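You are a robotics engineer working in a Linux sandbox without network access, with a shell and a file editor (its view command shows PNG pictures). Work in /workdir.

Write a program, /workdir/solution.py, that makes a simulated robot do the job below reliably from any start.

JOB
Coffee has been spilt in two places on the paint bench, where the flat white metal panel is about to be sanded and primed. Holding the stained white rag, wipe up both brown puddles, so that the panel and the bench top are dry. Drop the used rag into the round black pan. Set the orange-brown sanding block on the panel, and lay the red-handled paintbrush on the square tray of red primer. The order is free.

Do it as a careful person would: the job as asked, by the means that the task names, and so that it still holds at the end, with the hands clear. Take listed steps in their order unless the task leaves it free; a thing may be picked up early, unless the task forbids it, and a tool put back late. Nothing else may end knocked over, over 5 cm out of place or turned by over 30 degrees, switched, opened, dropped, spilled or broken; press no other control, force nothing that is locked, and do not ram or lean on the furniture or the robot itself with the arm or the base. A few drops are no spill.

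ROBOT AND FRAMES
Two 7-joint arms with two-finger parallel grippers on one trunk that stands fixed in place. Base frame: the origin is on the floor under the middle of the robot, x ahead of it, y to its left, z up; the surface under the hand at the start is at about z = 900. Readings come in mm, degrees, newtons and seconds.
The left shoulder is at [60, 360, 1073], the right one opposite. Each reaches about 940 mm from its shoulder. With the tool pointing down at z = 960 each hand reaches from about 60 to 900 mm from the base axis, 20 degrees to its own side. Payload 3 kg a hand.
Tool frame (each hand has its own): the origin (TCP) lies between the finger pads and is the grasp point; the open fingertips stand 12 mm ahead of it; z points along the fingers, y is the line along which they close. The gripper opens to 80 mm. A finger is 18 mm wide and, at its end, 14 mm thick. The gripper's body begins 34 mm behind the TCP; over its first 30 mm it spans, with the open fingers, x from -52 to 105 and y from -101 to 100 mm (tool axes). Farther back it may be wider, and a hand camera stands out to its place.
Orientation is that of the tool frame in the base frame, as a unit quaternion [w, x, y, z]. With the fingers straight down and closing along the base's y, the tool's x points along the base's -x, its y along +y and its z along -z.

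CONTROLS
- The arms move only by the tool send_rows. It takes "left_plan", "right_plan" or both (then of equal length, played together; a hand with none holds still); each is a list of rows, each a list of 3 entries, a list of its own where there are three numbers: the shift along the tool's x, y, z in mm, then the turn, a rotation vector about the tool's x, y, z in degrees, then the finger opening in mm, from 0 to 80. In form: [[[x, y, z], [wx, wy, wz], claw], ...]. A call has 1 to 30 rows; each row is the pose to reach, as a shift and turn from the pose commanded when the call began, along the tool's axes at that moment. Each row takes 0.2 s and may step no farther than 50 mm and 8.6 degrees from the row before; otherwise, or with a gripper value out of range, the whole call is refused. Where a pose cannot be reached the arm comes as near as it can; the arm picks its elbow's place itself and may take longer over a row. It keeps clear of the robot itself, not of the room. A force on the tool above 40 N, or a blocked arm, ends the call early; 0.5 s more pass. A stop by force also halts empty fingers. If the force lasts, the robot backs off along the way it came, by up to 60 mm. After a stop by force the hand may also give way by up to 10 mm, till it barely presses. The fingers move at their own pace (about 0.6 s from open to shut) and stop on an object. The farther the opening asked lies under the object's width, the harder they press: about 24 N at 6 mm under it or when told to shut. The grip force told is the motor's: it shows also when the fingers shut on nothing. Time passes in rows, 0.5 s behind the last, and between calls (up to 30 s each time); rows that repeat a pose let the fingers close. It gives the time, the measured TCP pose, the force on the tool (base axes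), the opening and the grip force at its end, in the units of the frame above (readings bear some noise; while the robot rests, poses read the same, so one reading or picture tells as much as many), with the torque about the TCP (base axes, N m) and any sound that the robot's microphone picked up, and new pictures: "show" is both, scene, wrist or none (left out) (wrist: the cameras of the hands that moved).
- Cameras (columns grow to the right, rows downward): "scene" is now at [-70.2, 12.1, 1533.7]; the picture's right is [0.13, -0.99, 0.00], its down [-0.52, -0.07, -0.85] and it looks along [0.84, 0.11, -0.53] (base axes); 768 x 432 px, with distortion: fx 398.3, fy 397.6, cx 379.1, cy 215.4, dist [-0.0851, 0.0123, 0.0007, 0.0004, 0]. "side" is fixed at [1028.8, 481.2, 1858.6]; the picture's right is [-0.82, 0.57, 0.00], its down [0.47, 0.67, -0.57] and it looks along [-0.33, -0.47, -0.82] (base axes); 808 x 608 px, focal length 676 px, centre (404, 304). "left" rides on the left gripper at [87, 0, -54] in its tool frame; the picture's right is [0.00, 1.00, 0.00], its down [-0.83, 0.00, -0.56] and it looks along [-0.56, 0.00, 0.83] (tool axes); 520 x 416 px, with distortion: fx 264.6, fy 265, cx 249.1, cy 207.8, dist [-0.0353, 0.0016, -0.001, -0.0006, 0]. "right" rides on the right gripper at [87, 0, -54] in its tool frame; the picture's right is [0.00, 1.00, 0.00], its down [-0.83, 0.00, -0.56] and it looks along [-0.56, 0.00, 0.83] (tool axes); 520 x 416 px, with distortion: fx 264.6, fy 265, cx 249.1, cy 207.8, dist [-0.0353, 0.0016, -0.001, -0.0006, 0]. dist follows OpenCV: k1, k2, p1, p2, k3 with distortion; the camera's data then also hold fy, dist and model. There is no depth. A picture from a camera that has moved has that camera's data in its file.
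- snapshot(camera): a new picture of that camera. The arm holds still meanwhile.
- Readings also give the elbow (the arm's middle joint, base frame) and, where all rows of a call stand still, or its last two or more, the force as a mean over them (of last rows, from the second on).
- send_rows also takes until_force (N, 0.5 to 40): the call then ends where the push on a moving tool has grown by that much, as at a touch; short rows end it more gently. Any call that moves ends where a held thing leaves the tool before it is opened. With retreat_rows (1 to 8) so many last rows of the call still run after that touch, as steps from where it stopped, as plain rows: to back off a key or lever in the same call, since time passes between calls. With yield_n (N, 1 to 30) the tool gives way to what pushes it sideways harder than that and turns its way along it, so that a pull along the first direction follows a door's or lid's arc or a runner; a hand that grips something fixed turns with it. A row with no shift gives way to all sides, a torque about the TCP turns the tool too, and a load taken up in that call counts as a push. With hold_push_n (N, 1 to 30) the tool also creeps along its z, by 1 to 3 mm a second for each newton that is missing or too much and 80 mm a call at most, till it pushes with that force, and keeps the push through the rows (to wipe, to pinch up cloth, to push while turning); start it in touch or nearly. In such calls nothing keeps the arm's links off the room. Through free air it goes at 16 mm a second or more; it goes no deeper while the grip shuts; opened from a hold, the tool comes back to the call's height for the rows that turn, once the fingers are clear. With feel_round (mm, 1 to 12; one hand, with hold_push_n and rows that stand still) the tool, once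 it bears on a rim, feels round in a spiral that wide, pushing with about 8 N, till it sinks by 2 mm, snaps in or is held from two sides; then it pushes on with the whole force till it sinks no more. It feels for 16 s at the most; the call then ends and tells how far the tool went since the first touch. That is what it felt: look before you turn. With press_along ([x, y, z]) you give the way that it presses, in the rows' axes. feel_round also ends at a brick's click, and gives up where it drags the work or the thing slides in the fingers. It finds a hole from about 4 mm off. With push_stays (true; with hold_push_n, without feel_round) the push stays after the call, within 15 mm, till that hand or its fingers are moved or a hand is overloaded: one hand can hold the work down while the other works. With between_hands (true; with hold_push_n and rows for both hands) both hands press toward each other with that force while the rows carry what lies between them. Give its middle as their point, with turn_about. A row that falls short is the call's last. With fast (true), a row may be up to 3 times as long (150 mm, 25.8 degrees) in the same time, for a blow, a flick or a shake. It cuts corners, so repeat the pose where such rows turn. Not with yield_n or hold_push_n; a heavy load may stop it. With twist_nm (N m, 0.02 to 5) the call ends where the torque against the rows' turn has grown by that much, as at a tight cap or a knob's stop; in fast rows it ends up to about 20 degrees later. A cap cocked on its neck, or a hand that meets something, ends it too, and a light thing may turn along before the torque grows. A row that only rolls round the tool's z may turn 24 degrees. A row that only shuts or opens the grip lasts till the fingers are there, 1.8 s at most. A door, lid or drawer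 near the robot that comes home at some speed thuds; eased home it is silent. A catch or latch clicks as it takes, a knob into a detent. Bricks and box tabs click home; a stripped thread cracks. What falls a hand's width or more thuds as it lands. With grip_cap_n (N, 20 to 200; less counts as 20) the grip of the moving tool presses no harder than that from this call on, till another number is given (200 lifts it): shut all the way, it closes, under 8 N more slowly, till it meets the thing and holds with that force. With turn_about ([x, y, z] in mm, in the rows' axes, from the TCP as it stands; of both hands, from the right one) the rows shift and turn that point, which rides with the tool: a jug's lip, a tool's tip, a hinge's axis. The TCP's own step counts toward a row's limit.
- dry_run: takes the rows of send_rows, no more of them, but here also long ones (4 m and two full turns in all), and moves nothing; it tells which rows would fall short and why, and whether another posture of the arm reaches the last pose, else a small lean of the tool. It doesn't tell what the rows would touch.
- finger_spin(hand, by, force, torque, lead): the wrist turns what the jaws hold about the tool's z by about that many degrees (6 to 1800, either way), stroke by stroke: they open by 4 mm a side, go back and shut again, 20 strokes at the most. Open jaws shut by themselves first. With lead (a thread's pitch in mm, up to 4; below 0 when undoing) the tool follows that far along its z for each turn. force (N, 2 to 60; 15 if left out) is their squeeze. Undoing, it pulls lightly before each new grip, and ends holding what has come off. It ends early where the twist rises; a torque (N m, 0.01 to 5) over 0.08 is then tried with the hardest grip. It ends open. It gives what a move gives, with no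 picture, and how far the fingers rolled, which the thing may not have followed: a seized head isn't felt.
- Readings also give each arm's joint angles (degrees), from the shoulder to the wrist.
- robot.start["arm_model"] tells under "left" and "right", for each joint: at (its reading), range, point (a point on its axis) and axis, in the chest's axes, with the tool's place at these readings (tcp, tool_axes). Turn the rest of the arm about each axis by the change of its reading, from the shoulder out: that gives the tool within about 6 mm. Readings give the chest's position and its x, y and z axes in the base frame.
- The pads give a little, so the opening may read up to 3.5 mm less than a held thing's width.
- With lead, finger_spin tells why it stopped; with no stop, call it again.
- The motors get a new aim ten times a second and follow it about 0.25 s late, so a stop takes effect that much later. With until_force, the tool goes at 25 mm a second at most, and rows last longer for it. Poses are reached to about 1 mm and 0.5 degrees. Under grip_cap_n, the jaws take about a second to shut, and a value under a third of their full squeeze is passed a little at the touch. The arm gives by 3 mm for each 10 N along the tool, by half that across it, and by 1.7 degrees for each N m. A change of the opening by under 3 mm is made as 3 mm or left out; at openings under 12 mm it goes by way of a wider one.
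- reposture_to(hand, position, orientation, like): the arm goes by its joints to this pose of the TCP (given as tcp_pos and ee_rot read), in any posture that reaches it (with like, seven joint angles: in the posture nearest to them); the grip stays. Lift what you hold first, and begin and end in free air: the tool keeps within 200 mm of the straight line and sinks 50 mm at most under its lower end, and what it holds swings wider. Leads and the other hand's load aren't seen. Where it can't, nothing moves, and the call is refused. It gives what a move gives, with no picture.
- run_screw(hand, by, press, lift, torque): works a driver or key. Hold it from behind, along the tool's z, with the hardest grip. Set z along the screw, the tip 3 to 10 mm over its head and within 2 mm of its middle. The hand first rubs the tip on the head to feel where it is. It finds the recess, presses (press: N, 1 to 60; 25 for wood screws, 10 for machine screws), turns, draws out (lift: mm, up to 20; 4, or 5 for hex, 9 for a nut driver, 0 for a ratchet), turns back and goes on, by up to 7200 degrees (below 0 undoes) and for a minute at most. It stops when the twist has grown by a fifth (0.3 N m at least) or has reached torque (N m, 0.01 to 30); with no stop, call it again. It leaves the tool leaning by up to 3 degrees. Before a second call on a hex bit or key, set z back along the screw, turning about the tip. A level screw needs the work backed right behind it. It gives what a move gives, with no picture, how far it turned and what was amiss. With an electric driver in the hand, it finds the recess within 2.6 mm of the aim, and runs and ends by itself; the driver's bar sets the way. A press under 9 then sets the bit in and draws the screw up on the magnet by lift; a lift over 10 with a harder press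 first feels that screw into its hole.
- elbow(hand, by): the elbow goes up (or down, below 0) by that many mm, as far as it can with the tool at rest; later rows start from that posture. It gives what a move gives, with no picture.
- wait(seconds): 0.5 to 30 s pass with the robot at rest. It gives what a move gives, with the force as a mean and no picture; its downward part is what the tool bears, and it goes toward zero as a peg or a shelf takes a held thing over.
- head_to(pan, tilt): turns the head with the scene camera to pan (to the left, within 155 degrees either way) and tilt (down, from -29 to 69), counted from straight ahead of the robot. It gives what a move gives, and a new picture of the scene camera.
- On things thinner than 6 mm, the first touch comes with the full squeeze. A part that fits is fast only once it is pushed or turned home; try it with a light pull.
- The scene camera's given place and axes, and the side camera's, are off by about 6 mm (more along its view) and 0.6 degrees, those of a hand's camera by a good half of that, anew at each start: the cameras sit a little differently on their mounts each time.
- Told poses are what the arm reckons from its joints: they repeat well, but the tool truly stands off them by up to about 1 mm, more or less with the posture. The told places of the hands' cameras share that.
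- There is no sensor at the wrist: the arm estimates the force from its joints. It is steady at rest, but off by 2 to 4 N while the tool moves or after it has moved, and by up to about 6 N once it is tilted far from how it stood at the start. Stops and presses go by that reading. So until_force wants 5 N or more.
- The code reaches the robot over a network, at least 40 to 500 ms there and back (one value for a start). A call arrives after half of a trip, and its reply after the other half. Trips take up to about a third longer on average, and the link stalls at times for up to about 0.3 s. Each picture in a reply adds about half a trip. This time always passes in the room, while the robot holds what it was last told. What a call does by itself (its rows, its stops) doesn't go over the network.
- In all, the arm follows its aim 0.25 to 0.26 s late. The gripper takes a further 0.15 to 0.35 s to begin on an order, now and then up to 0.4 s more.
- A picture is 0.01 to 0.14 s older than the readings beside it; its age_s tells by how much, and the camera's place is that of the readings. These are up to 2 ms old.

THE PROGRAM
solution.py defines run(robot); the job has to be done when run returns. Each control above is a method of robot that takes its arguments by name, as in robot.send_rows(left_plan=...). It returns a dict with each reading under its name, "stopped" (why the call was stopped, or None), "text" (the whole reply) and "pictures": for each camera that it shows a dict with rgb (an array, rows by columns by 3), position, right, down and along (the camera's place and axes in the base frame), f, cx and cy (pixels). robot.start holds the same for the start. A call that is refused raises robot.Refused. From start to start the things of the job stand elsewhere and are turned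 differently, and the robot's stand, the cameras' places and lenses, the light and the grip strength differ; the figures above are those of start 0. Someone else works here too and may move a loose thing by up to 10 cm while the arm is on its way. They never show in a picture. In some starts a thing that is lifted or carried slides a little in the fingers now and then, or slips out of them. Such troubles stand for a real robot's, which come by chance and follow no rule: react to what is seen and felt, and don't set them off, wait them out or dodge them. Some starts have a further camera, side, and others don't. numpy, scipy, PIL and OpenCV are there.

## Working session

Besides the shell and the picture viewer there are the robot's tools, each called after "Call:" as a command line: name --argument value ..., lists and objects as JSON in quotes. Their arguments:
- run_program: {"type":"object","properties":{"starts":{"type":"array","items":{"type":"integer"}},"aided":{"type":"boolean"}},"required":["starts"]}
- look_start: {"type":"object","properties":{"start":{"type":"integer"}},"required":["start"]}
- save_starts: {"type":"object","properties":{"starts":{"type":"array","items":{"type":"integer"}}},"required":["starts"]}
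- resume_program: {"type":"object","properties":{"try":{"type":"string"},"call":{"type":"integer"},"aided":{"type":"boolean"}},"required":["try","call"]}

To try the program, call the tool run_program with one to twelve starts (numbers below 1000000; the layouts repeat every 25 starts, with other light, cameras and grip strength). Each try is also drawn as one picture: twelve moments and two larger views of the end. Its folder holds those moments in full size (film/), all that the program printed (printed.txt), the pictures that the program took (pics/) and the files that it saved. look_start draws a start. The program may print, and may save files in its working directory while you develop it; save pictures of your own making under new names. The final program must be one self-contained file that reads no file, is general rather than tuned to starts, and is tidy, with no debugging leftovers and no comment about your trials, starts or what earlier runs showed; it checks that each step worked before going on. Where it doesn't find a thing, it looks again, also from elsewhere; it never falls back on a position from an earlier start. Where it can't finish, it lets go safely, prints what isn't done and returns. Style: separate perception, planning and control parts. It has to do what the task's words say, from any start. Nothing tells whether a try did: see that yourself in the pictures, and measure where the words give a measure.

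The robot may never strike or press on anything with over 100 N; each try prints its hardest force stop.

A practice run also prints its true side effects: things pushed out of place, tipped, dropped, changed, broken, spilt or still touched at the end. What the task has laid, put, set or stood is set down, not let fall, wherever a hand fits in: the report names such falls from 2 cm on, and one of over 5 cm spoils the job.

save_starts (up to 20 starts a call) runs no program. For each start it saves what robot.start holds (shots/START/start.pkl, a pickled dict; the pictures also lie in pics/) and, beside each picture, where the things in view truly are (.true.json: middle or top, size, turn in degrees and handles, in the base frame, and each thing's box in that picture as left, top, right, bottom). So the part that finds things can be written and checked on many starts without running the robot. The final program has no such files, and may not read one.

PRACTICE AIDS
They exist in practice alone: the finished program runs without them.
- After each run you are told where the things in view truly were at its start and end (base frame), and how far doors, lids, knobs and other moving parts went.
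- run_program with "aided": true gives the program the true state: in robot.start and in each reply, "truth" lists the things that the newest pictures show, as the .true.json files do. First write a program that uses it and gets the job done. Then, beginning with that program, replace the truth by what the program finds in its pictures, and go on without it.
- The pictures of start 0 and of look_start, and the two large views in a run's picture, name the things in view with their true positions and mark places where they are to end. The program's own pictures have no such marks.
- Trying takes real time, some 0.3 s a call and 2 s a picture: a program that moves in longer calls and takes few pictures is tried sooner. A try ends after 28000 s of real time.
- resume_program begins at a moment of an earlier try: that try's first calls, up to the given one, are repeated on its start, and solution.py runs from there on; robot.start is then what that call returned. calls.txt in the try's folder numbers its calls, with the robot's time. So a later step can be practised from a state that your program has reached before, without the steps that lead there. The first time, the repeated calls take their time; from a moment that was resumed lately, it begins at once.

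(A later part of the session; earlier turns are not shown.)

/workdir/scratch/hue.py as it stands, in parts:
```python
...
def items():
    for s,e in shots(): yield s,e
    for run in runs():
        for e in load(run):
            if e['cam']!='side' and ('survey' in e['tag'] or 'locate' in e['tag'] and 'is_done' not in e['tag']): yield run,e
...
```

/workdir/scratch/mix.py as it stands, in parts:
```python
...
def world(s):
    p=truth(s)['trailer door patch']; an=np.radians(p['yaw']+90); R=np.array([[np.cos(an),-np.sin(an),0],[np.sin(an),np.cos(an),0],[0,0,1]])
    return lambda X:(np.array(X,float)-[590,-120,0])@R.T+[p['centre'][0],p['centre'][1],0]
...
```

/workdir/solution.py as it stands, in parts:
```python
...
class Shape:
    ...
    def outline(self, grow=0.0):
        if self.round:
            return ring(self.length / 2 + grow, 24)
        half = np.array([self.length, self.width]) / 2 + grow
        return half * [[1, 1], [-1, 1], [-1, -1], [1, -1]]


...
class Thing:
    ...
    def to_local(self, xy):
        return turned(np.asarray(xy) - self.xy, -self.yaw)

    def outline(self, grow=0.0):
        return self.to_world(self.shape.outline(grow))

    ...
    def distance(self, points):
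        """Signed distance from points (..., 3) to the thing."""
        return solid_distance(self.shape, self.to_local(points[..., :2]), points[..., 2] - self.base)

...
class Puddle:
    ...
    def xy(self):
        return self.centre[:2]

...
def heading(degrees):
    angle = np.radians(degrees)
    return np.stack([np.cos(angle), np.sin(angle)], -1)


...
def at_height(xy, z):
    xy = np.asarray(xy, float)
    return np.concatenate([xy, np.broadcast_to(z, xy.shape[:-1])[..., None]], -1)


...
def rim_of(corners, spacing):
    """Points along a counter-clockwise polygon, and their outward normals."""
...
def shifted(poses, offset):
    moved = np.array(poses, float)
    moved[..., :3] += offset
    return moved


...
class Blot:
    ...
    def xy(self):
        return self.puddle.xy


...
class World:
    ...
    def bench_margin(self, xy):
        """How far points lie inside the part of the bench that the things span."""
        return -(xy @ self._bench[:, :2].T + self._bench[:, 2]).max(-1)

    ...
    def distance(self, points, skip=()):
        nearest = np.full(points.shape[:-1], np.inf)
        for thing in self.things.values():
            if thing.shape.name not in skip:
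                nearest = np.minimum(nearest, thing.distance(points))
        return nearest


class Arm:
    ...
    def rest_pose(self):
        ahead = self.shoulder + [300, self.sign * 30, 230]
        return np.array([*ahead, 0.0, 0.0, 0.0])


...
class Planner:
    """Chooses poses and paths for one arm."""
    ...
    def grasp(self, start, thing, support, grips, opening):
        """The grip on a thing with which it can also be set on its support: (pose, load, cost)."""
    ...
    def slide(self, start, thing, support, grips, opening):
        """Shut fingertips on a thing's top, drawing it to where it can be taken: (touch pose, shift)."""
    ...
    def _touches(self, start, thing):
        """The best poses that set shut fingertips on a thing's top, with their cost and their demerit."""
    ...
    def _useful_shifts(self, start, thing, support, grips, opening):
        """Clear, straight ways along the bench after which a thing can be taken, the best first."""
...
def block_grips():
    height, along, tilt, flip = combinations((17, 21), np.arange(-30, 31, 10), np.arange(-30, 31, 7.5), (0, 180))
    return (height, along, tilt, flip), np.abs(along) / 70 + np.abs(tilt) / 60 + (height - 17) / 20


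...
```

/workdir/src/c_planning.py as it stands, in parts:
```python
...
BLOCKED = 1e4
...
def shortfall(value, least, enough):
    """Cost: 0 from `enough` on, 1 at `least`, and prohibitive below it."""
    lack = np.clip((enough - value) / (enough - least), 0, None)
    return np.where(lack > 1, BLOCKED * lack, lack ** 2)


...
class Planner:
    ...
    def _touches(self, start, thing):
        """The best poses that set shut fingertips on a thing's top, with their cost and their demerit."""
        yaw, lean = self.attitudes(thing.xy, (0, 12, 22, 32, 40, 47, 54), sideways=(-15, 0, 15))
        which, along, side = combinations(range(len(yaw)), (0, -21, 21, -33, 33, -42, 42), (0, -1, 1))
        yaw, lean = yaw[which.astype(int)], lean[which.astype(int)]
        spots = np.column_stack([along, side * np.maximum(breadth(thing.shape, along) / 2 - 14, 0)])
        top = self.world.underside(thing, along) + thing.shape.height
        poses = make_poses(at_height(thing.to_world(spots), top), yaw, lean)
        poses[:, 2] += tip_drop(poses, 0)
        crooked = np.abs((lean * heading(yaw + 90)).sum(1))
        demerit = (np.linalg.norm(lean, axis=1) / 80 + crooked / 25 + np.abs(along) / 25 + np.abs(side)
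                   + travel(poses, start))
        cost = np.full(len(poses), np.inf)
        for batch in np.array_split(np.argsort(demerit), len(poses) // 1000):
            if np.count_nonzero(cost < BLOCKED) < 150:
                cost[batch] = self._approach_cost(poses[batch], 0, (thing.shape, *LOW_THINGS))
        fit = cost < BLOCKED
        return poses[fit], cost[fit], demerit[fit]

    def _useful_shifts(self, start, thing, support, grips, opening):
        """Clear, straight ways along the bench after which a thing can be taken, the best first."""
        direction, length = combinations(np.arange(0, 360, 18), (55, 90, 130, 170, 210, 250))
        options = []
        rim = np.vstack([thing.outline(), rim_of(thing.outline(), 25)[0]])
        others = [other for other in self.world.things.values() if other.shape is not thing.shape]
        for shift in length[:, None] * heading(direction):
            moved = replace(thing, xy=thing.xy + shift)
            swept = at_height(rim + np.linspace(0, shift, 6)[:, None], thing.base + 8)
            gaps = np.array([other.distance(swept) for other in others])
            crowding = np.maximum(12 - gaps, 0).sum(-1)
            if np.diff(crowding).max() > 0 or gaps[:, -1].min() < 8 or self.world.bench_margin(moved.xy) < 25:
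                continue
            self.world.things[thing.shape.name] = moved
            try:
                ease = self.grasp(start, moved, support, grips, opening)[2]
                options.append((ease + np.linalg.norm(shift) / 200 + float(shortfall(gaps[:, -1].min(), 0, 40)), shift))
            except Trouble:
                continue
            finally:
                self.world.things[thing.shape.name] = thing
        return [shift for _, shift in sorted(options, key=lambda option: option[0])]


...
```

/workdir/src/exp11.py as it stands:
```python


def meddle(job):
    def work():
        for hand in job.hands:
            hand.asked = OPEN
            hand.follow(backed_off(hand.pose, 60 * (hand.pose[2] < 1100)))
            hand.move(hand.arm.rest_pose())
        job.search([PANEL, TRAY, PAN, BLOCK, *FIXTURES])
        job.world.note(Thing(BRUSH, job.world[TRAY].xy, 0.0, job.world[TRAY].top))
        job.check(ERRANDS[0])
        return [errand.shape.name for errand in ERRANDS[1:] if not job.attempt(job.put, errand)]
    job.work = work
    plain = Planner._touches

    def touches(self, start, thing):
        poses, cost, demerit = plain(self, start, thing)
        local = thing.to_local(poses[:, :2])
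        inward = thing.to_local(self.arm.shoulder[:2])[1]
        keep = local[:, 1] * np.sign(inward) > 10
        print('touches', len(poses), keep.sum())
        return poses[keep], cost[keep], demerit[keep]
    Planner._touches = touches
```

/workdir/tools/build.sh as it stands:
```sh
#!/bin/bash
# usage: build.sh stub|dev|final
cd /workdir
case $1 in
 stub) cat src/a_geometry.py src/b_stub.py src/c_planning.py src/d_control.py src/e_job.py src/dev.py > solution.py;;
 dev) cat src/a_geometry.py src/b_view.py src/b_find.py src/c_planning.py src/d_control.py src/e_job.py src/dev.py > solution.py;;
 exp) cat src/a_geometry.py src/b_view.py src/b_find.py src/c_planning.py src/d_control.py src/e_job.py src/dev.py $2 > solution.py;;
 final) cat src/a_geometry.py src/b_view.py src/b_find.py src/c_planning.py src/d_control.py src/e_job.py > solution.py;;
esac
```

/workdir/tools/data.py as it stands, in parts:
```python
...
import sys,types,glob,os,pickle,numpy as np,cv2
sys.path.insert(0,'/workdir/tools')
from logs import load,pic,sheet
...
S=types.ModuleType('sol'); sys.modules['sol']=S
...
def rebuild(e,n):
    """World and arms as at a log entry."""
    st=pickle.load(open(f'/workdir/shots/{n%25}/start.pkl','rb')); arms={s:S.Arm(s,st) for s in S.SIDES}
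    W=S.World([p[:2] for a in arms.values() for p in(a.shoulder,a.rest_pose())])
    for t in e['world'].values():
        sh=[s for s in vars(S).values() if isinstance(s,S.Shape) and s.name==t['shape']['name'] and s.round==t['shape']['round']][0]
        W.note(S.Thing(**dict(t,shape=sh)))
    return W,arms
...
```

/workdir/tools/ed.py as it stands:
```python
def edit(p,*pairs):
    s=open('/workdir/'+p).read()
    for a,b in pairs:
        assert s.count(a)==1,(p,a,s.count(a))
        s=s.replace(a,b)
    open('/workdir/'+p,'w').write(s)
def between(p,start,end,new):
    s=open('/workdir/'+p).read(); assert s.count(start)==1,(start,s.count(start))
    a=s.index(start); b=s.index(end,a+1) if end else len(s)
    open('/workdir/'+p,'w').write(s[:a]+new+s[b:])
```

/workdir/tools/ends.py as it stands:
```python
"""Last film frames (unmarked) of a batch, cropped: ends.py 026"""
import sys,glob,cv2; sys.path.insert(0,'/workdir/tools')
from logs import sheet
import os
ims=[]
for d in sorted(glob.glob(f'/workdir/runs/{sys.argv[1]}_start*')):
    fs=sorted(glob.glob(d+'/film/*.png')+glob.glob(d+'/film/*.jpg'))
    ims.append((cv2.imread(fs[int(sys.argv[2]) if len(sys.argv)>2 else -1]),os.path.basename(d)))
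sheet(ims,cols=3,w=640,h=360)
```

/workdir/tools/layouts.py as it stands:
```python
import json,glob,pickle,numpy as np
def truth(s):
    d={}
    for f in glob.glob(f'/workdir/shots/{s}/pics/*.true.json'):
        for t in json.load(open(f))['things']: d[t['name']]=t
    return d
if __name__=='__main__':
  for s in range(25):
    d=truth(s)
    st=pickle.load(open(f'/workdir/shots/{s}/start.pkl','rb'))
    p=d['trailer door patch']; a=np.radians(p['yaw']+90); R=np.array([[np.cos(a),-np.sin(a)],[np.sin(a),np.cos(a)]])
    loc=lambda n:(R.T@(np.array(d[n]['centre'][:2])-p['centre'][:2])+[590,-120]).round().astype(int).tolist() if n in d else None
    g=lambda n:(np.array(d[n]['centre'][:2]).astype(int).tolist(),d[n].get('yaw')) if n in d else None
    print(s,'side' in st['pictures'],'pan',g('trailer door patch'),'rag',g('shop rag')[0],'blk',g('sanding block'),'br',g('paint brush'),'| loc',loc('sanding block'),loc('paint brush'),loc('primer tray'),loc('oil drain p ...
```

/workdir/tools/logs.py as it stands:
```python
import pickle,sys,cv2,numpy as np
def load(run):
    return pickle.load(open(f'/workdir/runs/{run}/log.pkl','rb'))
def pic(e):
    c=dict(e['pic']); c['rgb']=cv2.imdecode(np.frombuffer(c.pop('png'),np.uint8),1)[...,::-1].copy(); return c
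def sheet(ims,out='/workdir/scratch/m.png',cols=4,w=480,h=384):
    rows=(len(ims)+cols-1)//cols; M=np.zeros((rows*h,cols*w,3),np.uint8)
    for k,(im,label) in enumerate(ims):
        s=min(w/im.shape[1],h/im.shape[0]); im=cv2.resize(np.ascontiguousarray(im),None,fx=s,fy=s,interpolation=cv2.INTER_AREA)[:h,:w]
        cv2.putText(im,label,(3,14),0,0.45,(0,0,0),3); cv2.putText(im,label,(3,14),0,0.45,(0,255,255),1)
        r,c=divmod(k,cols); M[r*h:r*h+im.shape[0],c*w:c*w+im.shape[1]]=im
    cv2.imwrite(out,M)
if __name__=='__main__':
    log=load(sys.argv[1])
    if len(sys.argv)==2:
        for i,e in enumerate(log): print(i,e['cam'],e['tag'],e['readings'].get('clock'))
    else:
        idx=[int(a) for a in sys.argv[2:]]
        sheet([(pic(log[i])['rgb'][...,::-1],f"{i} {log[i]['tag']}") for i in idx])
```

```bash
cd /workdir && export OMP_NUM_THREADS=1 && cp scratch/final_v3.py solution.py && cat > scratch/p217.py <<'EOF'
import sys; sys.path.insert(0,'/workdir/tools')
from data import *
log=load('030_start217'); e=log[-1]
W,arms=rebuild(e,17); a=arms['left']; P=S.Planner(a,W); start=a.rest_pose(); g=S.block_grips()
for n,t in W.things.items(): print(n,t.xy.round(),round(t.yaw),t.base)
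t=W[S.BLOCK]
poses,cost,dem=P._touches(start,t); sh=P._useful_shifts(start,t,W[S.PANEL],g,80)
print(len(poses),[s.round() for s in sh])
loc=t.to_local(poses[:,:2]); keep=loc[:,1]*np.sign(t.to_local(a.shoulder[:2])[1])>10
for s in sh:
    c=np.maximum.reduce([P.cost(S.shifted(poses,[*(k*s),0]),0,touch=(t.shape,*S.LOW_THINGS)) for k in(.5,1)])
    print(s.round(),(c<S.BLOCKED).sum(),(c[keep]<S.BLOCKED).sum())
try: print(P.slide(start,t,W[S.PANEL],g,80))
except S.Trouble as ex: print(ex)
# why shifts are refused
from dataclasses import replace
rim=np.vstack([t.outline(),S.rim_of(t.outline(),25)[0]]); others=[o for o in W.things.values() if o.shape is not t.shape]
for d in range(144,235,18):
  row=[]
  for L in(90,130,170,210,250):
    s=L*S.heading(d); m=replace(t,xy=t.xy+s)
    gaps=np.array([o.distance(S.at_height(rim+np.linspace(0,s,6)[:,None],t.base+8)) for o in others]); cr=np.maximum(12-gaps,0).sum(-1)
    if np.diff(cr).max()>0 or gaps[:,-1].min()<8: row.append('crowd'); continue
    if W.bench_margin(m.xy)<25: row.append('edge%d'%W.bench_margin(m.xy)); continue
    W.things[t.shape.name]=m
    try: row.append('%.1f'%P.grasp(start,m,W[S.PANEL],g,80)[2])
    except S.Trouble: row.append('nograsp')
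    W.things[t.shape.name]=t
  print(d,row)
EOF
python3 scratch/p217.py
```

```text
panel [581.  99.] 45 900.0
tray [878. 227.] 46 900.0
pan [ 599. -142.] -142 900.0
sanding block [961. 434.] 91 900.0
paint mixer [1263.  302.] 43 900.0
paint can [1122.  616.] -153 900.0
paintbrush [870. 228.] 1 916.0
152 []
no way to draw the sanding block nearer
144 ['edge-22', 'edge-61', 'edge-100', 'edge-139', 'edge-178']
162 ['edge-12', 'edge-46', 'edge-80', 'edge-115', 'edge-149']
180 ['edge5', 'edge-20', 'edge-46', 'edge-73', 'edge-99']
198 ['nograsp', 'edge14', 'edge-1', 'edge-17', 'edge-33']
216 ['nograsp', 'crowd', 'crowd', 'crowd', 'crowd']
234 ['crowd', 'crowd', 'crowd', 'crowd', 'crowd']
```

```bash
cd /workdir && export OMP_NUM_THREADS=1 && PYTHONPATH=tools python3 - <<'EOF'
from ed import *
edit('src/c_planning.py',
('''            if np.diff(crowding).max() > 0 or gaps[:, -1].min() < 8 or self.world.bench_margin(moved.xy) < 25:
                continue
''','''            risk = float(shortfall(gaps[:, -1].min(), 8, 40) + shortfall(self.world.bench_margin(moved.xy), -5, 30))
            if np.diff(crowding).max() > 0 or risk >= BLOCKED:
                continue
'''),
('''                options.append((ease + np.linalg.norm(shift) / 200 + float(shortfall(gaps[:, -1].min(), 0, 40)), shift))
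''','''                options.append((ease + risk + np.linalg.norm(shift) / 200, shift))
'''),
('''np.abs(along) / 25 + np.abs(side)
''','''np.abs(along) / 25 + 2 * np.abs(side)
'''))
EOF
python3 scratch/p217.py | sed -n 8,14p; tools/build.sh exp src/exp11.py
```

```text
178 [array([-162.,  -53.]), array([-124.,  -40.])]
[-162.  -53.] 92 1
[-124.  -40.] 101 3
(array([ 961.        ,  434.        ,  945.65703806, -159.30364898,
         38.63757859,   18.22464048]), array([-161.67960777,  -52.53288904]))
144 ['edge-22', 'edge-61', 'edge-100', 'edge-139', 'edge-178']
162 ['edge-12', 'edge-46', 'edge-80', 'edge-115', 'edge-149']
```

Call:
resume_program --try "027_start217" --call 95

```text
start 217: the program ran to its end; ended at 355 s after 49 calls; force stops 0; side effects: none; picture: runs/031_start217/film.png
truly, at the start (base frame, mm): shop rag middle [756.0, -263.0, 901.0], its own corners [[734.0, -139.0, 901.0], [634.0, -285.0, 901.0], [779.0, -381.0, 903.0], [878.0, -243.0, 901.0]], 100% lying open; oil drain pan middle [601.0, -140.0, 930.0], turned 136.0 degrees; sanding block middle [960.0, 434.0, 915.0], turned 90.0 degrees; trailer door patch middle [580.0, 99.0, 906.0], turned -135.0 degrees; paint brush middle [808.0, 439.0, 908.0], turned 43.0 degrees; primer tray middle [877.0, 226.0, 908.0], turned 45.0 degrees
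truly, at the end (base frame, mm): shop rag middle [603.0, -150.0, 925.0], its own corners [[593.0, -159.0, 905.0], [656.0, -156.0, 905.0], [600.0, -88.0, 905.0], [563.0, -190.0, 905.0]], 27% lying open; oil drain pan middle [601.0, -140.0, 930.0], turned 136.0 degrees; sanding block middle [580.0, 97.0, 927.0], turned 46.0 degrees; trailer door patch middle [580.0, 99.0, 906.0], turned -135.0 degrees; paint brush middle [872.0, 227.0, 923.0], turned 0.0 degrees; primer tray middle [877.0, 226.0, 908.0], turned 45.0 degrees
truly, parts that move: spray gun trigger turns from 0 (shut) to 22 (open) degrees: -0 at the start, -0 to -0 on the way, -0 at the end; paint mixer lid turns from 0 (shut) to 100 (open) degrees: -0 at the start, -0 to -0 on the way, -0 at the end; paint mixer timer dial turns from 0 (shut) to 180 (open) degrees: 0 at the start, 0 to 0 on the way, 0 at the end; paint bench disc drawer slides from 0 (shut) to 359 (open) mm: 0 at the start, 0 to 0 on the way, 0 at the end; paint bench buckle drawer slides from 0 (shut) to 359 (open) mm: 0 at the start, 0 to 0 on the way, 0 at the end
touches 188 9
touches 188 9
touches 190 8
UNDONE [] 354.4
```

```bash
cd /workdir && export OMP_NUM_THREADS=1 && tools/build.sh final && python3 tools/lint.py; awk 'length>120' solution.py | wc -l; (timeout 540 python3 scratch/mc1.py block 12 0 > scratch/o0.txt 2>&1 &) ; timeout 540 python3 scratch/mc1.py block 12 1 > scratch/o1.txt 2>&1; for i in $(seq 20); do pgrep -f mc1.py >/dev/null || break; sleep 2; done; cat scratch/o0.txt scratch/o1.txt; diff scratch/final_v3.py solution.py
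```

```text
unused __getitem__ 886
unused __contains__ 891
1977 lines
0
2 [1011.  396.] -83 span 951 nearest rim 917 mixer gap 90 can gap 9 touches 0 shifts 4
2 [1001.  358.] -83 span 941 nearest rim 905 mixer gap 70 can gap 48 touches 0 shifts 4
18 [1039.  410.] -143 span 980 nearest rim 920 mixer gap 51 can gap 64 touches 0 shifts 18
18 [1055.  475.] -143 span 1002 nearest rim 941 mixer gap 86 can gap 4 touches 0 shifts 7
{'FAIL': 4, 'slide': 80, 'take': 72}
17 [1009.  512.] 90 span 961 nearest rim 924 mixer gap 126 can gap 22 touches 0 shifts 5
17 [1046.  442.] 90 span 990 nearest rim 956 mixer gap 50 can gap 67 touches 0 shifts 3
17 [1014.  433.] 90 span 957 nearest rim 923 mixer gap 66 can gap 85 touches 0 shifts 3
17 [1049.  455.] 90 span 994 nearest rim 959 mixer gap 57 can gap 54 touches 0 shifts 3
23 [703. 630.] 167 span 697 nearest rim 637 mixer gap 30 can gap 11 touches 69 shifts 2
23 [726. 635.] 167 span 721 nearest rim 661 mixer gap 8 can gap 35 touches 95 shifts 1
23 [703. 618.] 167 span 693 nearest rim 633 mixer gap 28 can gap 9 touches 46 shifts 4
{'FAIL': 7, 'slide': 60, 'take': 77}
1204c1204
<         spots = rag.to_world(np.column_stack(combinations(np.arange(-72, 73, 12), np.arange(-72, 73, 12))))
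---
>         spots = rag.to_world(lattice((-72, 72), (-72, 72), 13, 13))
1294,1295c1294,1324
<         direction, length = combinations(np.arange(0, 360, 18), (55, 90, 130, 170, 210))
<         shifts = length[:, None] * heading(direction)
---
>         poses, touching, demerit = self._touches(start, thing)
>         for shift in self._useful_shifts(start, thing, support, grips, opening) if len(poses) else ():
>             drawing = [self.cost(shifted(poses, [*(share * shift), 0]), 0, touch=(thing.shape, *LOW_THINGS))
>                        for share in (0.5, 1)]
>             cost = np.maximum.reduce([touching] + drawing) + demerit
>             if cost.min() < BLOCKED:
>                 return poses[np.argmin(cost)], shift
>         raise Trouble(f"no way to draw the {thing.shape.name} nearer")
> 
>     def _touches(self, start, thing):
>         """The best poses that set shut fingertips on a thing's top, with their cost and their demerit."""
>         yaw, lean = self.attitudes(thing.xy, (0, 12, 22, 32, 40, 47, 54), sideways=(-15, 0, 15))
>         which, along, side = combinations(range(len(yaw)), (0, -21, 21, -33, 33, -42, 42), (0, -1, 1))
>         yaw, lean = yaw[which.astype(int)], lean[which.astype(int)]
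>         spots = np.column_stack([along, side * np.maximum(breadth(thing.shape, along) / 2 - 14, 0)])
>         top = self.world.underside(thing, along) + thing.shape.height
>         poses = make_poses(at_height(thing.to_world(spots), top), yaw, lean)
>         poses[:, 2] += tip_drop(poses, 0)
>         crooked = np.abs((lean * heading(yaw + 90)).sum(1))
>         demerit = (np.linalg.norm(lean, axis=1) / 80 + crooked / 25 + np.abs(along) / 25 + 2 * np.abs(side)
>                    + travel(poses, start))
>         cost = np.full(len(poses), np.inf)
>         for batch in np.array_split(np.argsort(demerit), len(poses) // 1000):
>             if np.count_nonzero(cost < BLOCKED) < 150:
>                 cost[batch] = self._approach_cost(poses[batch], 0, (thing.shape, *LOW_THINGS))
>         fit = cost < BLOCKED
>         return poses[fit], cost[fit], demerit[fit]
> 
>     def _useful_shifts(self, start, thing, support, grips, opening):
>         """Clear, straight ways along the bench after which a thing can be taken, the best first."""
>         direction, length = combinations(np.arange(0, 360, 18), (55, 90, 130, 170, 210, 250))
1299c1328
<         for shift in shifts:
---
>         for shift in length[:, None] * heading(direction):
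1304c1333,1334
<             if np.diff(crowding).max() > 0 or gaps[:, -1].min() < 8 or self.world.bench_margin(moved.xy) < 25:
---
>             risk = float(shortfall(gaps[:, -1].min(), 8, 40) + shortfall(self.world.bench_margin(moved.xy), -5, 30))
>             if np.diff(crowding).max() > 0 or risk >= BLOCKED:
1309c1339
<                 options.append((ease + np.linalg.norm(shift) / 200 + float(shortfall(gaps[:, -1].min(), 0, 40)), shift))
---
>                 options.append((ease + risk + np.linalg.norm(shift) / 200, shift))
1314,1329c1344
<         yaw, lean = self.attitudes(thing.xy, (0, 12, 22, 32, 40, 47), sideways=(-15, 0, 15))
<         which, along = combinations(range(len(yaw)), (0, -22, 22))
<         yaw, lean = yaw[which.astype(int)], lean[which.astype(int)]
<         top = self.world.underside(thing, along) + thing.shape.height
<         poses = make_poses(at_height(thing.xy + np.outer(along, heading(thing.yaw)), top), yaw, lean)
<         poses[:, 2] += tip_drop(poses, 0)
<         across = np.abs((lean * heading(yaw + 90)).sum(1))
<         demerit = np.linalg.norm(lean, axis=1) / 80 + across / 25 + np.abs(along) / 25 + travel(poses, start)
<         touch = (thing.shape, *LOW_THINGS)
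<         touching = self._approach_cost(poses, 0, touch)
<         for _, shift in sorted(options, key=lambda option: option[0]):
<             drawing = [self.cost(shifted(poses, [*(share * shift), 0]), 0, touch=touch) for share in (0.5, 1)]
<             cost = np.maximum.reduce([touching] + drawing) + demerit
<             if cost.min() < BLOCKED:
<                 return poses[np.argmin(cost)], shift
<         raise Trouble(f"no way to draw the {thing.shape.name} nearer")
---
>         return [shift for _, shift in sorted(options, key=lambda option: option[0])]
```

Call:
run_program --starts '[224,225,226,227,228,229,230,231,232,233,234,235]'

```text
start 224: the program ran to its end; ended at 333 s after 136 calls; force stops 0; side effects: none; picture: runs/032_start224/film.png
truly, at the start (base frame, mm): shop rag middle [756.0, -263.0, 901.0], its own corners [[734.0, -139.0, 901.0], [634.0, -285.0, 901.0], [779.0, -381.0, 903.0], [878.0, -243.0, 901.0]], 100% lying open; oil drain pan middle [573.0, -163.0, 930.0], turned 45.0 degrees; sanding block middle [862.0, 531.0, 915.0], turned 85.0 degrees; trailer door patch middle [580.0, 99.0, 906.0], turned -135.0 degrees; paint brush middle [748.0, 320.0, 908.0], turned -131.0 degrees; primer tray middle [877.0, 226.0, 908.0], turned 45.0 degrees
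truly, at the end (base frame, mm): shop rag middle [555.0, -146.0, 922.0], its own corners [[525.0, -198.0, 906.0], [528.0, -195.0, 913.0], [582.0, -112.0, 905.0], [596.0, -125.0, 911.0]], 26% lying open; oil drain pan middle [573.0, -163.0, 930.0], turned 45.0 degrees; sanding block middle [581.0, 100.0, 927.0], turned 45.0 degrees; trailer door patch middle [580.0, 99.0, 906.0], turned -135.0 degrees; paint brush middle [879.0, 227.0, 923.0], turned -149.0 degrees; primer tray middle [877.0, 226.0, 908.0], turned 45.0 degrees
truly, parts that move: spray gun trigger turns from 0 (shut) to 22 (open) degrees: -0 at the start, -0 to -0 on the way, -0 at the end; paint mixer lid turns from 0 (shut) to 100 (open) degrees: -0 at the start, -0 to -0 on the way, -0 at the end; paint mixer timer dial turns from 0 (shut) to 180 (open) degrees: 0 at the start, 0 to 0 on the way, 0 at the end; paint bench disc drawer slides from 0 (shut) to 359 (open) mm: 0 at the start, 0 to 0 on the way, 0 at the end
The job is done.

start 225: the program ran to its end; ended at 337 s after 134 calls; force stops 0; side effects: none; picture: runs/032_start225/film.png
truly, at the start (base frame, mm): shop rag middle [970.0, -251.0, 901.0], its own corners [[867.0, -179.0, 901.0], [900.0, -353.0, 901.0], [1070.0, -318.0, 903.0], [1042.0, -150.0, 901.0]], 100% lying open; oil drain pan middle [770.0, -310.0, 930.0], turned 90.0 degrees; sanding block middle [617.0, 437.0, 915.0], turned -93.0 degrees; trailer door patch middle [590.0, -120.0, 906.0], turned -90.0 degrees; paint brush middle [496.0, 283.0, 908.0], turned -92.0 degrees; primer tray middle [710.0, 180.0, 908.0], turned 90.0 degrees
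truly, at the end (base frame, mm): shop rag middle [770.0, -311.0, 919.0], its own corners [[705.0, -318.0, 905.0], [742.0, -361.0, 905.0], [783.0, -290.0, 905.0], [803.0, -283.0, 905.0]], 34% lying open; oil drain pan middle [770.0, -310.0, 930.0], turned 90.0 degrees; sanding block middle [590.0, -122.0, 927.0], turned -91.0 degrees; trailer door patch middle [590.0, -120.0, 906.0], turned -90.0 degrees; paint brush middle [707.0, 178.0, 923.0], turned -90.0 degrees; primer tray middle [710.0, 180.0, 908.0], turned 90.0 degrees
truly, parts that move: spray gun trigger turns from 0 (shut) to 22 (open) degrees: -0 at the start, -0 to -0 on the way, -0 at the end; paint mixer lid turns from 0 (shut) to 100 (open) degrees: -0 at the start, -0 to -0 on the way, -0 at the end; paint mixer timer dial turns from 0 (shut) to 180 (open) degrees: 0 at the start, 0 to 0 on the way, 0 at the end; paint bench disc drawer slides from 0 (shut) to 359 (open) mm: 0 at the start, 0 to 0 on the way, 0 at the end; paint bench buckle drawer slides from 0 (shut) to 359 (open) mm: 0 at the start, 0 to 0 on the way, 0 at the end
The job is done.

start 226: the program ran to its end; ended at 406 s after 130 calls; force stops 0; side effects: none; picture: runs/032_start226/film.png
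truly, at the start (base frame, mm): shop rag middle [970.0, -251.0, 901.0], its own corners [[867.0, -179.0, 901.0], [900.0, -353.0, 901.0], [1070.0, -318.0, 903.0], [1042.0, -150.0, 901.0]], 100% lying open; oil drain pan middle [770.0, -310.0, 930.0], turned 90.0 degrees; sanding block middle [648.0, 377.0, 915.0], turned 42.0 degrees; trailer door patch middle [590.0, -120.0, 906.0], turned -90.0 degrees; paint brush middle [487.0, 281.0, 908.0], turned 83.0 degrees; primer tray middle [710.0, 180.0, 908.0], turned 90.0 degrees
truly, at the end (base frame, mm): shop rag middle [767.0, -299.0, 919.0], its own corners [[686.0, -291.0, 952.0], [781.0, -345.0, 906.0], [802.0, -293.0, 909.0], [743.0, -283.0, 905.0]], 31% lying open; oil drain pan middle [770.0, -310.0, 930.0], turned 90.0 degrees; sanding block middle [592.0, -117.0, 927.0], turned -90.0 degrees; trailer door patch middle [590.0, -120.0, 906.0], turned -90.0 degrees; paint brush middle [702.0, 176.0, 923.0], turned 90.0 degrees; primer tray middle [710.0, 180.0, 908.0], turned 90.0 degrees
truly, parts that move: spray gun trigger turns from 0 (shut) to 22 (open) degrees: -0 at the start, -0 to -0 on the way, -0 at the end; paint mixer lid turns from 0 (shut) to 100 (open) degrees: -0 at the start, -0 to -0 on the way, -0 at the end; paint mixer timer dial turns from 0 (shut) to 180 (open) degrees: 0 at the start, 0 to 0 on the way, 0 at the end; paint bench disc drawer slides from 0 (shut) to 359 (open) mm: 0 at the start, 0 to 0 on the way, 0 at the end; paint bench buckle drawer slides from 0 (shut) to 359 (open) mm: 0 at the start, 0 to 0 on the way, 0 at the end
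The job is done.

start 227: the program ran to its end; ended at 450 s after 177 calls; force stops 0; side effects: none; picture: runs/032_start227/film.png
truly, at the start (base frame, mm): shop rag middle [721.0, -369.0, 901.0], its own corners [[698.0, -246.0, 901.0], [599.0, -391.0, 901.0], [743.0, -487.0, 903.0], [843.0, -349.0, 901.0]], 100% lying open; oil drain pan middle [537.0, -269.0, 930.0], turned 45.0 degrees; sanding block middle [952.0, 425.0, 915.0], turned -83.0 degrees; trailer door patch middle [544.0, -7.0, 906.0], turned -135.0 degrees; paint brush middle [713.0, 187.0, 908.0], turned 39.0 degrees; primer tray middle [841.0, 120.0, 908.0], turned 45.0 degrees
truly, at the end (base frame, mm): shop rag middle [517.0, -265.0, 923.0], its own corners [[477.0, -211.0, 918.0], [489.0, -273.0, 905.0], [502.0, -269.0, 905.0], [569.0, -256.0, 907.0]], 30% lying open; oil drain pan middle [537.0, -269.0, 930.0], turned 45.0 degrees; sanding block middle [544.0, -9.0, 927.0], turned -135.0 degrees; trailer door patch middle [544.0, -7.0, 906.0], turned -135.0 degrees; paint brush middle [843.0, 120.0, 923.0], turned 165.0 degrees; primer tray middle [841.0, 120.0, 908.0], turned 45.0 degrees
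truly, parts that move: spray gun trigger turns from 0 (shut) to 22 (open) degrees: -0 at the start, -0 to -0 on the way, -0 at the end; paint mixer lid turns from 0 (shut) to 100 (open) degrees: -0 at the start, -0 to -0 on the way, -0 at the end; paint mixer timer dial turns from 0 (shut) to 180 (open) degrees: 0 at the start, 0 to 0 on the way, 0 at the end
Setback: the rag is not in the fingers
The job is done.

start 228: the program ran to its end; ended at 539 s after 193 calls; force stops 0; side effects: none; picture: runs/032_start228/film.png
truly, at the start (base frame, mm): shop rag middle [721.0, -369.0, 901.0], its own corners [[698.0, -245.0, 901.0], [599.0, -391.0, 901.0], [743.0, -487.0, 903.0], [843.0, -349.0, 901.0]], 100% lying open; oil drain pan middle [537.0, -269.0, 930.0], turned 45.0 degrees; sanding block middle [961.0, 425.0, 915.0], turned -49.0 degrees; trailer door patch middle [544.0, -7.0, 906.0], turned -135.0 degrees; paint brush middle [675.0, 250.0, 908.0], turned -161.0 degrees; primer tray middle [841.0, 120.0, 908.0], turned 45.0 degrees
truly, at the end (base frame, mm): shop rag middle [536.0, -268.0, 919.0], its own corners [[488.0, -262.0, 925.0], [486.0, -283.0, 905.0], [545.0, -304.0, 905.0], [559.0, -232.0, 905.0]], 25% lying open; oil drain pan middle [537.0, -269.0, 930.0], turned 45.0 degrees; sanding block middle [545.0, -4.0, 927.0], turned -134.0 degrees; trailer door patch middle [544.0, -7.0, 906.0], turned -135.0 degrees; paint brush middle [846.0, 119.0, 923.0], turned 180.0 degrees; primer tray middle [841.0, 120.0, 908.0], turned 45.0 degrees
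truly, parts that move: spray gun trigger turns from 0 (shut) to 22 (open) degrees: -0 at the start, -0 to -0 on the way, -0 at the end; paint mixer lid turns from 0 (shut) to 100 (open) degrees: -0 at the start, -0 to -0 on the way, -0 at the end; paint mixer timer dial turns from 0 (shut) to 180 (open) degrees: 0 at the start, 0 to 0 on the way, 0 at the end; paint bench buckle drawer slides from 0 (shut) to 359 (open) mm: 0 at the start, 0 to 0 on the way, 0 at the end; paint bench disc drawer slides from 0 (shut) to 359 (open) mm: 0 at the start, 0 to 0 on the way, 0 at the end
Setback: the sanding block does not stay in place
The job is done.

start 229: the program ran to its end; ended at 308 s after 125 calls; force stops 0; side effects: none; picture: runs/032_start229/film.png
truly, at the start (base frame, mm): shop rag middle [685.0, -333.0, 901.0], its own corners [[663.0, -210.0, 901.0], [563.0, -356.0, 901.0], [708.0, -452.0, 903.0], [807.0, -313.0, 901.0]], 100% lying open; oil drain pan middle [502.0, -233.0, 930.0], turned 45.0 degrees; sanding block middle [886.0, 460.0, 915.0], turned -2.0 degrees; trailer door patch middle [509.0, 28.0, 906.0], turned -135.0 degrees; paint brush middle [710.0, 341.0, 908.0], turned -118.0 degrees; primer tray middle [806.0, 156.0, 908.0], turned 45.0 degrees
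truly, at the end (base frame, mm): shop rag middle [508.0, -246.0, 922.0], its own corners [[499.0, -274.0, 905.0], [560.0, -265.0, 905.0], [513.0, -228.0, 905.0], [473.0, -270.0, 905.0]], 28% lying open; oil drain pan middle [502.0, -233.0, 930.0], turned 45.0 degrees; sanding block middle [510.0, 28.0, 927.0], turned 45.0 degrees; trailer door patch middle [509.0, 28.0, 906.0], turned -135.0 degrees; paint brush middle [810.0, 158.0, 923.0], turned -136.0 degrees; primer tray middle [806.0, 156.0, 908.0], turned 45.0 degrees
truly, parts that move: spray gun trigger turns from 0 (shut) to 22 (open) degrees: -0 at the start, -0 to -0 on the way, -0 at the end; paint mixer lid turns from 0 (shut) to 100 (open) degrees: -0 at the start, -0 to -0 on the way, -0 at the end; paint mixer timer dial turns from 0 (shut) to 180 (open) degrees: 0 at the start, 0 to 0 on the way, 0 at the end; paint bench disc drawer slides from 0 (shut) to 359 (open) mm: 0 at the start, 0 to 0 on the way, 0 at the end; paint bench buckle drawer slides from 0 (shut) to 359 (open) mm: 0 at the start, 0 to 0 on the way, 0 at the end
The job is done.

start 230: the program ran to its end; ended at 356 s after 142 calls; force stops 0; side effects: none; picture: runs/032_start230/film.png
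truly, at the start (base frame, mm): shop rag middle [756.0, -263.0, 901.0], its own corners [[734.0, -139.0, 901.0], [634.0, -285.0, 901.0], [779.0, -381.0, 903.0], [878.0, -243.0, 901.0]], 100% lying open; oil drain pan middle [573.0, -163.0, 930.0], turned 45.0 degrees; sanding block middle [895.0, 375.0, 915.0], turned -116.0 degrees; trailer door patch middle [580.0, 99.0, 906.0], turned -135.0 degrees; paint brush middle [716.0, 397.0, 908.0], turned -143.0 degrees; primer tray middle [877.0, 226.0, 908.0], turned 45.0 degrees
truly, at the end (base frame, mm): shop rag middle [575.0, -176.0, 923.0], its own corners [[528.0, -169.0, 905.0], [564.0, -183.0, 905.0], [618.0, -172.0, 905.0], [589.0, -142.0, 905.0]], 26% lying open; oil drain pan middle [573.0, -163.0, 930.0], turned 45.0 degrees; sanding block middle [581.0, 100.0, 927.0], turned -135.0 degrees; trailer door patch middle [580.0, 99.0, 906.0], turned -135.0 degrees; paint brush middle [880.0, 229.0, 923.0], turned -150.0 degrees; primer tray middle [877.0, 226.0, 908.0], turned 45.0 degrees
truly, parts that move: spray gun trigger turns from 0 (shut) to 22 (open) degrees: -0 at the start, -0 to -0 on the way, -0 at the end; paint mixer lid turns from 0 (shut) to 100 (open) degrees: -0 at the start, -0 to -0 on the way, -0 at the end; paint mixer timer dial turns from 0 (shut) to 180 (open) degrees: 0 at the start, 0 to 0 on the way, 0 at the end; paint bench buckle drawer slides from 0 (shut) to 359 (open) mm: 0 at the start, 0 to 0 on the way, 0 at the end
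Setback: the paintbrush is not in the fingers
The job is done.

start 231: the program ran to its end; ended at 416 s after 141 calls; force stops 0; side effects: none; picture: runs/032_start231/film.png
truly, at the start (base frame, mm): shop rag middle [721.0, -298.0, 901.0], its own corners [[698.0, -175.0, 901.0], [599.0, -320.0, 901.0], [743.0, -417.0, 903.0], [843.0, -278.0, 901.0]], 100% lying open; oil drain pan middle [537.0, -198.0, 930.0], turned 45.0 degrees; sanding block middle [945.0, 386.0, 915.0], turned 115.0 degrees; trailer door patch middle [544.0, 64.0, 906.0], turned -135.0 degrees; paint brush middle [769.0, 407.0, 908.0], turned -139.0 degrees; primer tray middle [841.0, 191.0, 908.0], turned 45.0 degrees
truly, at the end (base frame, mm): shop rag middle [543.0, -213.0, 925.0], its own corners [[538.0, -233.0, 905.0], [574.0, -210.0, 905.0], [565.0, -203.0, 905.0], [508.0, -226.0, 917.0]], 24% lying open; oil drain pan middle [537.0, -198.0, 930.0], turned 45.0 degrees; sanding block middle [547.0, 64.0, 927.0], turned 46.0 degrees; trailer door patch middle [544.0, 64.0, 906.0], turned -135.0 degrees; paint brush middle [845.0, 194.0, 923.0], turned -150.0 degrees; primer tray middle [841.0, 191.0, 908.0], turned 45.0 degrees
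truly, parts that move: spray gun trigger turns from 0 (shut) to 22 (open) degrees: -0 at the start, -0 to -0 on the way, -0 at the end; paint mixer lid turns from 0 (shut) to 100 (open) degrees: -0 at the start, -0 to -0 on the way, -0 at the end; paint mixer timer dial turns from 0 (shut) to 180 (open) degrees: 0 at the start, 0 to 0 on the way, 0 at the end; paint bench disc drawer slides from 0 (shut) to 359 (open) mm: 0 at the start, 0 to 0 on the way, 0 at the end; paint bench buckle drawer slides from 0 (shut) to 359 (open) mm: 0 at the start, 0 to 0 on the way, 0 at the end
The job is done.

start 232: the program ran to its end; ended at 462 s after 169 calls; force stops 0; side effects: none; picture: runs/032_start232/film.png
truly, at the start (base frame, mm): shop rag middle [770.0, 249.0, 901.0], its own corners [[667.0, 321.0, 901.0], [700.0, 147.0, 901.0], [870.0, 182.0, 903.0], [842.0, 349.0, 901.0]], 100% lying open; oil drain pan middle [570.0, 190.0, 930.0], turned 90.0 degrees; sanding block middle [511.0, 898.0, 915.0], turned 95.0 degrees; trailer door patch middle [390.0, 380.0, 906.0], turned -90.0 degrees; paint brush middle [339.0, 579.0, 908.0], turned -173.0 degrees; primer tray middle [510.0, 680.0, 908.0], turned 90.0 degrees
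truly, at the end (base frame, mm): shop rag middle [568.0, 189.0, 921.0], its own corners [[496.0, 201.0, 905.0], [578.0, 187.0, 905.0], [612.0, 169.0, 907.0], [600.0, 208.0, 906.0]], 29% lying open; oil drain pan middle [570.0, 190.0, 930.0], turned 90.0 degrees; sanding block middle [395.0, 382.0, 927.0], turned 60.0 degrees; trailer door patch middle [390.0, 380.0, 906.0], turned -90.0 degrees; paint brush middle [508.0, 675.0, 924.0], turned -90.0 degrees; primer tray middle [510.0, 680.0, 908.0], turned 90.0 degrees
truly, parts that move: paint mixer lid turns from 0 (shut) to 100 (open) degrees: -0 at the start, -0 to -0 on the way, -0 at the end; paint mixer timer dial turns from 0 (shut) to 180 (open) degrees: 0 at the start, 0 to 0 on the way, 0 at the end; spray gun trigger turns from 0 (shut) to 22 (open) degrees: -0 at the start, -0 to -0 on the way, -0 at the end; paint bench disc drawer slides from 0 (shut) to 359 (open) mm: 0 at the start, 0 to 0 on the way, 0 at the end
The job is done.

start 233: the program ran to its end; ended at 419 s after 174 calls; force stops 0; side effects: none; picture: runs/032_start233/film.png
truly, at the start (base frame, mm): shop rag middle [721.0, -298.0, 901.0], its own corners [[698.0, -175.0, 901.0], [599.0, -320.0, 901.0], [743.0, -417.0, 903.0], [843.0, -278.0, 901.0]], 100% lying open; oil drain pan middle [537.0, -198.0, 930.0], turned 45.0 degrees; sanding block middle [914.0, 396.0, 915.0], turned 73.0 degrees; trailer door patch middle [544.0, 64.0, 906.0], turned -135.0 degrees; paint brush middle [829.0, 464.0, 908.0], turned -137.0 degrees; primer tray middle [841.0, 191.0, 908.0], turned 45.0 degrees
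truly, at the end (base frame, mm): shop rag middle [539.0, -197.0, 924.0], its own corners [[499.0, -178.0, 905.0], [529.0, -209.0, 905.0], [565.0, -203.0, 907.0], [531.0, -185.0, 906.0]], 25% lying open; oil drain pan middle [537.0, -198.0, 930.0], turned 45.0 degrees; sanding block middle [545.0, 68.0, 927.0], turned 44.0 degrees; trailer door patch middle [544.0, 64.0, 906.0], turned -135.0 degrees; paint brush middle [845.0, 193.0, 923.0], turned -150.0 degrees; primer tray middle [841.0, 191.0, 908.0], turned 45.0 degrees
truly, parts that move: spray gun trigger turns from 0 (shut) to 22 (open) degrees: -0 at the start, -0 to -0 on the way, -0 at the end; paint mixer lid turns from 0 (shut) to 100 (open) degrees: -0 at the start, -0 to -0 on the way, -0 at the end; paint mixer timer dial turns from 0 (shut) to 180 (open) degrees: 0 at the start, 0 to 0 on the way, 0 at the end; paint bench disc drawer slides from 0 (shut) to 359 (open) mm: 0 at the start, 0 to 0 on the way, 0 at the end; paint bench buckle drawer slides from 0 (shut) to 359 (open) mm: 0 at the start, 0 to 0 on the way, 0 at the end
Setback: the sanding block is not in the fingers
Setback: the sanding block is not in the fingers
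The job is done.

start 234: the program ran to its end; ended at 369 s after 129 calls; force stops 0; side effects: none; picture: runs/032_start234/film.png
truly, at the start (base frame, mm): shop rag middle [721.0, -298.0, 901.0], its own corners [[698.0, -175.0, 901.0], [599.0, -320.0, 901.0], [743.0, -417.0, 903.0], [843.0, -278.0, 901.0]], 100% lying open; oil drain pan middle [537.0, -198.0, 930.0], turned 45.0 degrees; sanding block middle [926.0, 493.0, 915.0], turned 28.0 degrees; trailer door patch middle [544.0, 64.0, 906.0], turned -135.0 degrees; paint brush middle [689.0, 295.0, 908.0], turned -67.0 degrees; primer tray middle [841.0, 191.0, 908.0], turned 45.0 degrees
truly, at the end (base frame, mm): shop rag middle [532.0, -197.0, 926.0], its own corners [[505.0, -247.0, 905.0], [515.0, -226.0, 905.0], [560.0, -160.0, 905.0], [523.0, -173.0, 905.0]], 24% lying open; oil drain pan middle [537.0, -198.0, 930.0], turned 45.0 degrees; sanding block middle [547.0, 64.0, 927.0], turned 45.0 degrees; trailer door patch middle [544.0, 64.0, 906.0], turned -135.0 degrees; paint brush middle [847.0, 193.0, 923.0], turned -150.0 degrees; primer tray middle [841.0, 191.0, 908.0], turned 45.0 degrees
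truly, parts that move: spray gun trigger turns from 0 (shut) to 22 (open) degrees: -0 at the start, -0 to -0 on the way, -0 at the end; paint mixer lid turns from 0 (shut) to 100 (open) degrees: -0 at the start, -0 to -0 on the way, -0 at the end; paint mixer timer dial turns from 0 (shut) to 180 (open) degrees: 0 at the start, 0 to 0 on the way, 0 at the end; paint bench buckle drawer slides from 0 (shut) to 359 (open) mm: 0 at the start, 0 to 0 on the way, 0 at the end
The job is done.

start 235: the program ran to its end; ended at 503 s after 195 calls; force stops 0; side effects: none; picture: runs/032_start235/film.png
truly, at the start (base frame, mm): shop rag middle [970.0, -251.0, 901.0], its own corners [[867.0, -179.0, 901.0], [900.0, -353.0, 901.0], [1070.0, -318.0, 903.0], [1042.0, -150.0, 901.0]], 100% lying open; oil drain pan middle [770.0, -310.0, 930.0], turned 90.0 degrees; sanding block middle [733.0, 458.0, 915.0], turned 146.0 degrees; trailer door patch middle [590.0, -120.0, 906.0], turned -90.0 degrees; paint brush middle [539.0, 391.0, 908.0], turned -58.0 degrees; primer tray middle [710.0, 180.0, 908.0], turned 90.0 degrees
truly, at the end (base frame, mm): shop rag middle [783.0, -299.0, 915.0], its own corners [[700.0, -298.0, 906.0], [722.0, -307.0, 905.0], [803.0, -346.0, 927.0], [806.0, -299.0, 905.0]], 34% lying open; oil drain pan middle [770.0, -310.0, 930.0], turned 90.0 degrees; sanding block middle [599.0, -114.0, 927.0], turned 90.0 degrees; trailer door patch middle [590.0, -120.0, 906.0], turned -90.0 degrees; paint brush middle [718.0, 199.0, 923.0], turned -90.0 degrees; primer tray middle [710.0, 180.0, 908.0], turned 90.0 degrees
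truly, parts that move: spray gun trigger turns from 0 (shut) to 22 (open) degrees: -0 at the start, -0 to -0 on the way, -0 at the end; paint mixer lid turns from 0 (shut) to 100 (open) degrees: -0 at the start, -0 to -0 on the way, -0 at the end; paint mixer timer dial turns from 0 (shut) to 180 (open) degrees: 0 at the start, 0 to 0 on the way, 0 at the end; paint bench disc drawer slides from 0 (shut) to 359 (open) mm: 0 at the start, 0 to 0 on the way, 0 at the end; paint bench buckle drawer slides from 0 (shut) to 359 (open) mm: 0 at the start, 0 to 0 on the way, 0 at the end
Setback: the rag does not stay in place
Setback: the sanding block does not stay in place
The job is done.
```

```bash
cd /workdir && cp solution.py scratch/final_v4.py && cmp solution.py runs/032_start235/solution.py && rm -rf scratch/src_v4 && cp -r src scratch/src_v4 && python3 tools/ends.py 032 && cp scratch/m.png scratch/ends032.png; for s in 228 235; do echo $s; ls runs/032_start$s/pics/*.png | xargs -n1 basename | sed 's/.png//' | tr '\n' ' '; echo; done
```

```text
228
000_left 000_right 000_scene 000_side 004_scene 005_scene 006_scene 007_left 008_right 011_right 014_right 017_right 021_right 035_right 056_right 060_right 078_right 079_scene 080_scene 081_scene 082_left 083_right 085_right 088_right 092_right 095_right 100_left 102_left 104_left 108_left 112_left 113_scene 118_left 121_left 123_left 127_left 129_left 133_left 136_left 140_left 142_left 144_left 146_left 149_left 151_left 154_left 158_left 160_left 162_left 165_left 168_left 177_left 179_left 181_left 184_left 187_left 196_left 199_left 202_left 207_left 208_scene 215_right 217_right 222_left 224_left 229_right 231_right 
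235
000_left 000_right 000_scene 000_side 004_scene 005_scene 006_scene 007_left 008_right 011_right 014_right 016_right 019_right 021_right 024_right 029_right 031_right 033_right 037_right 050_right 071_right 074_right 076_right 080_right 099_right 100_scene 101_scene 102_scene 103_left 104_right 106_right 108_right 113_right 115_right 120_left 123_left 125_left 128_left 132_left 134_left 136_left 138_left 142_left 146_left 147_scene 152_left 154_left 157_left 159_left 163_left 165_left 167_left 170_left 172_left 174_left 178_left 181_left 185_left 187_left 189_left 193_left 201_left 203_left 207_left 211_left 212_scene 219_right 221_right 225_left 227_left 230_right 233_right 
```

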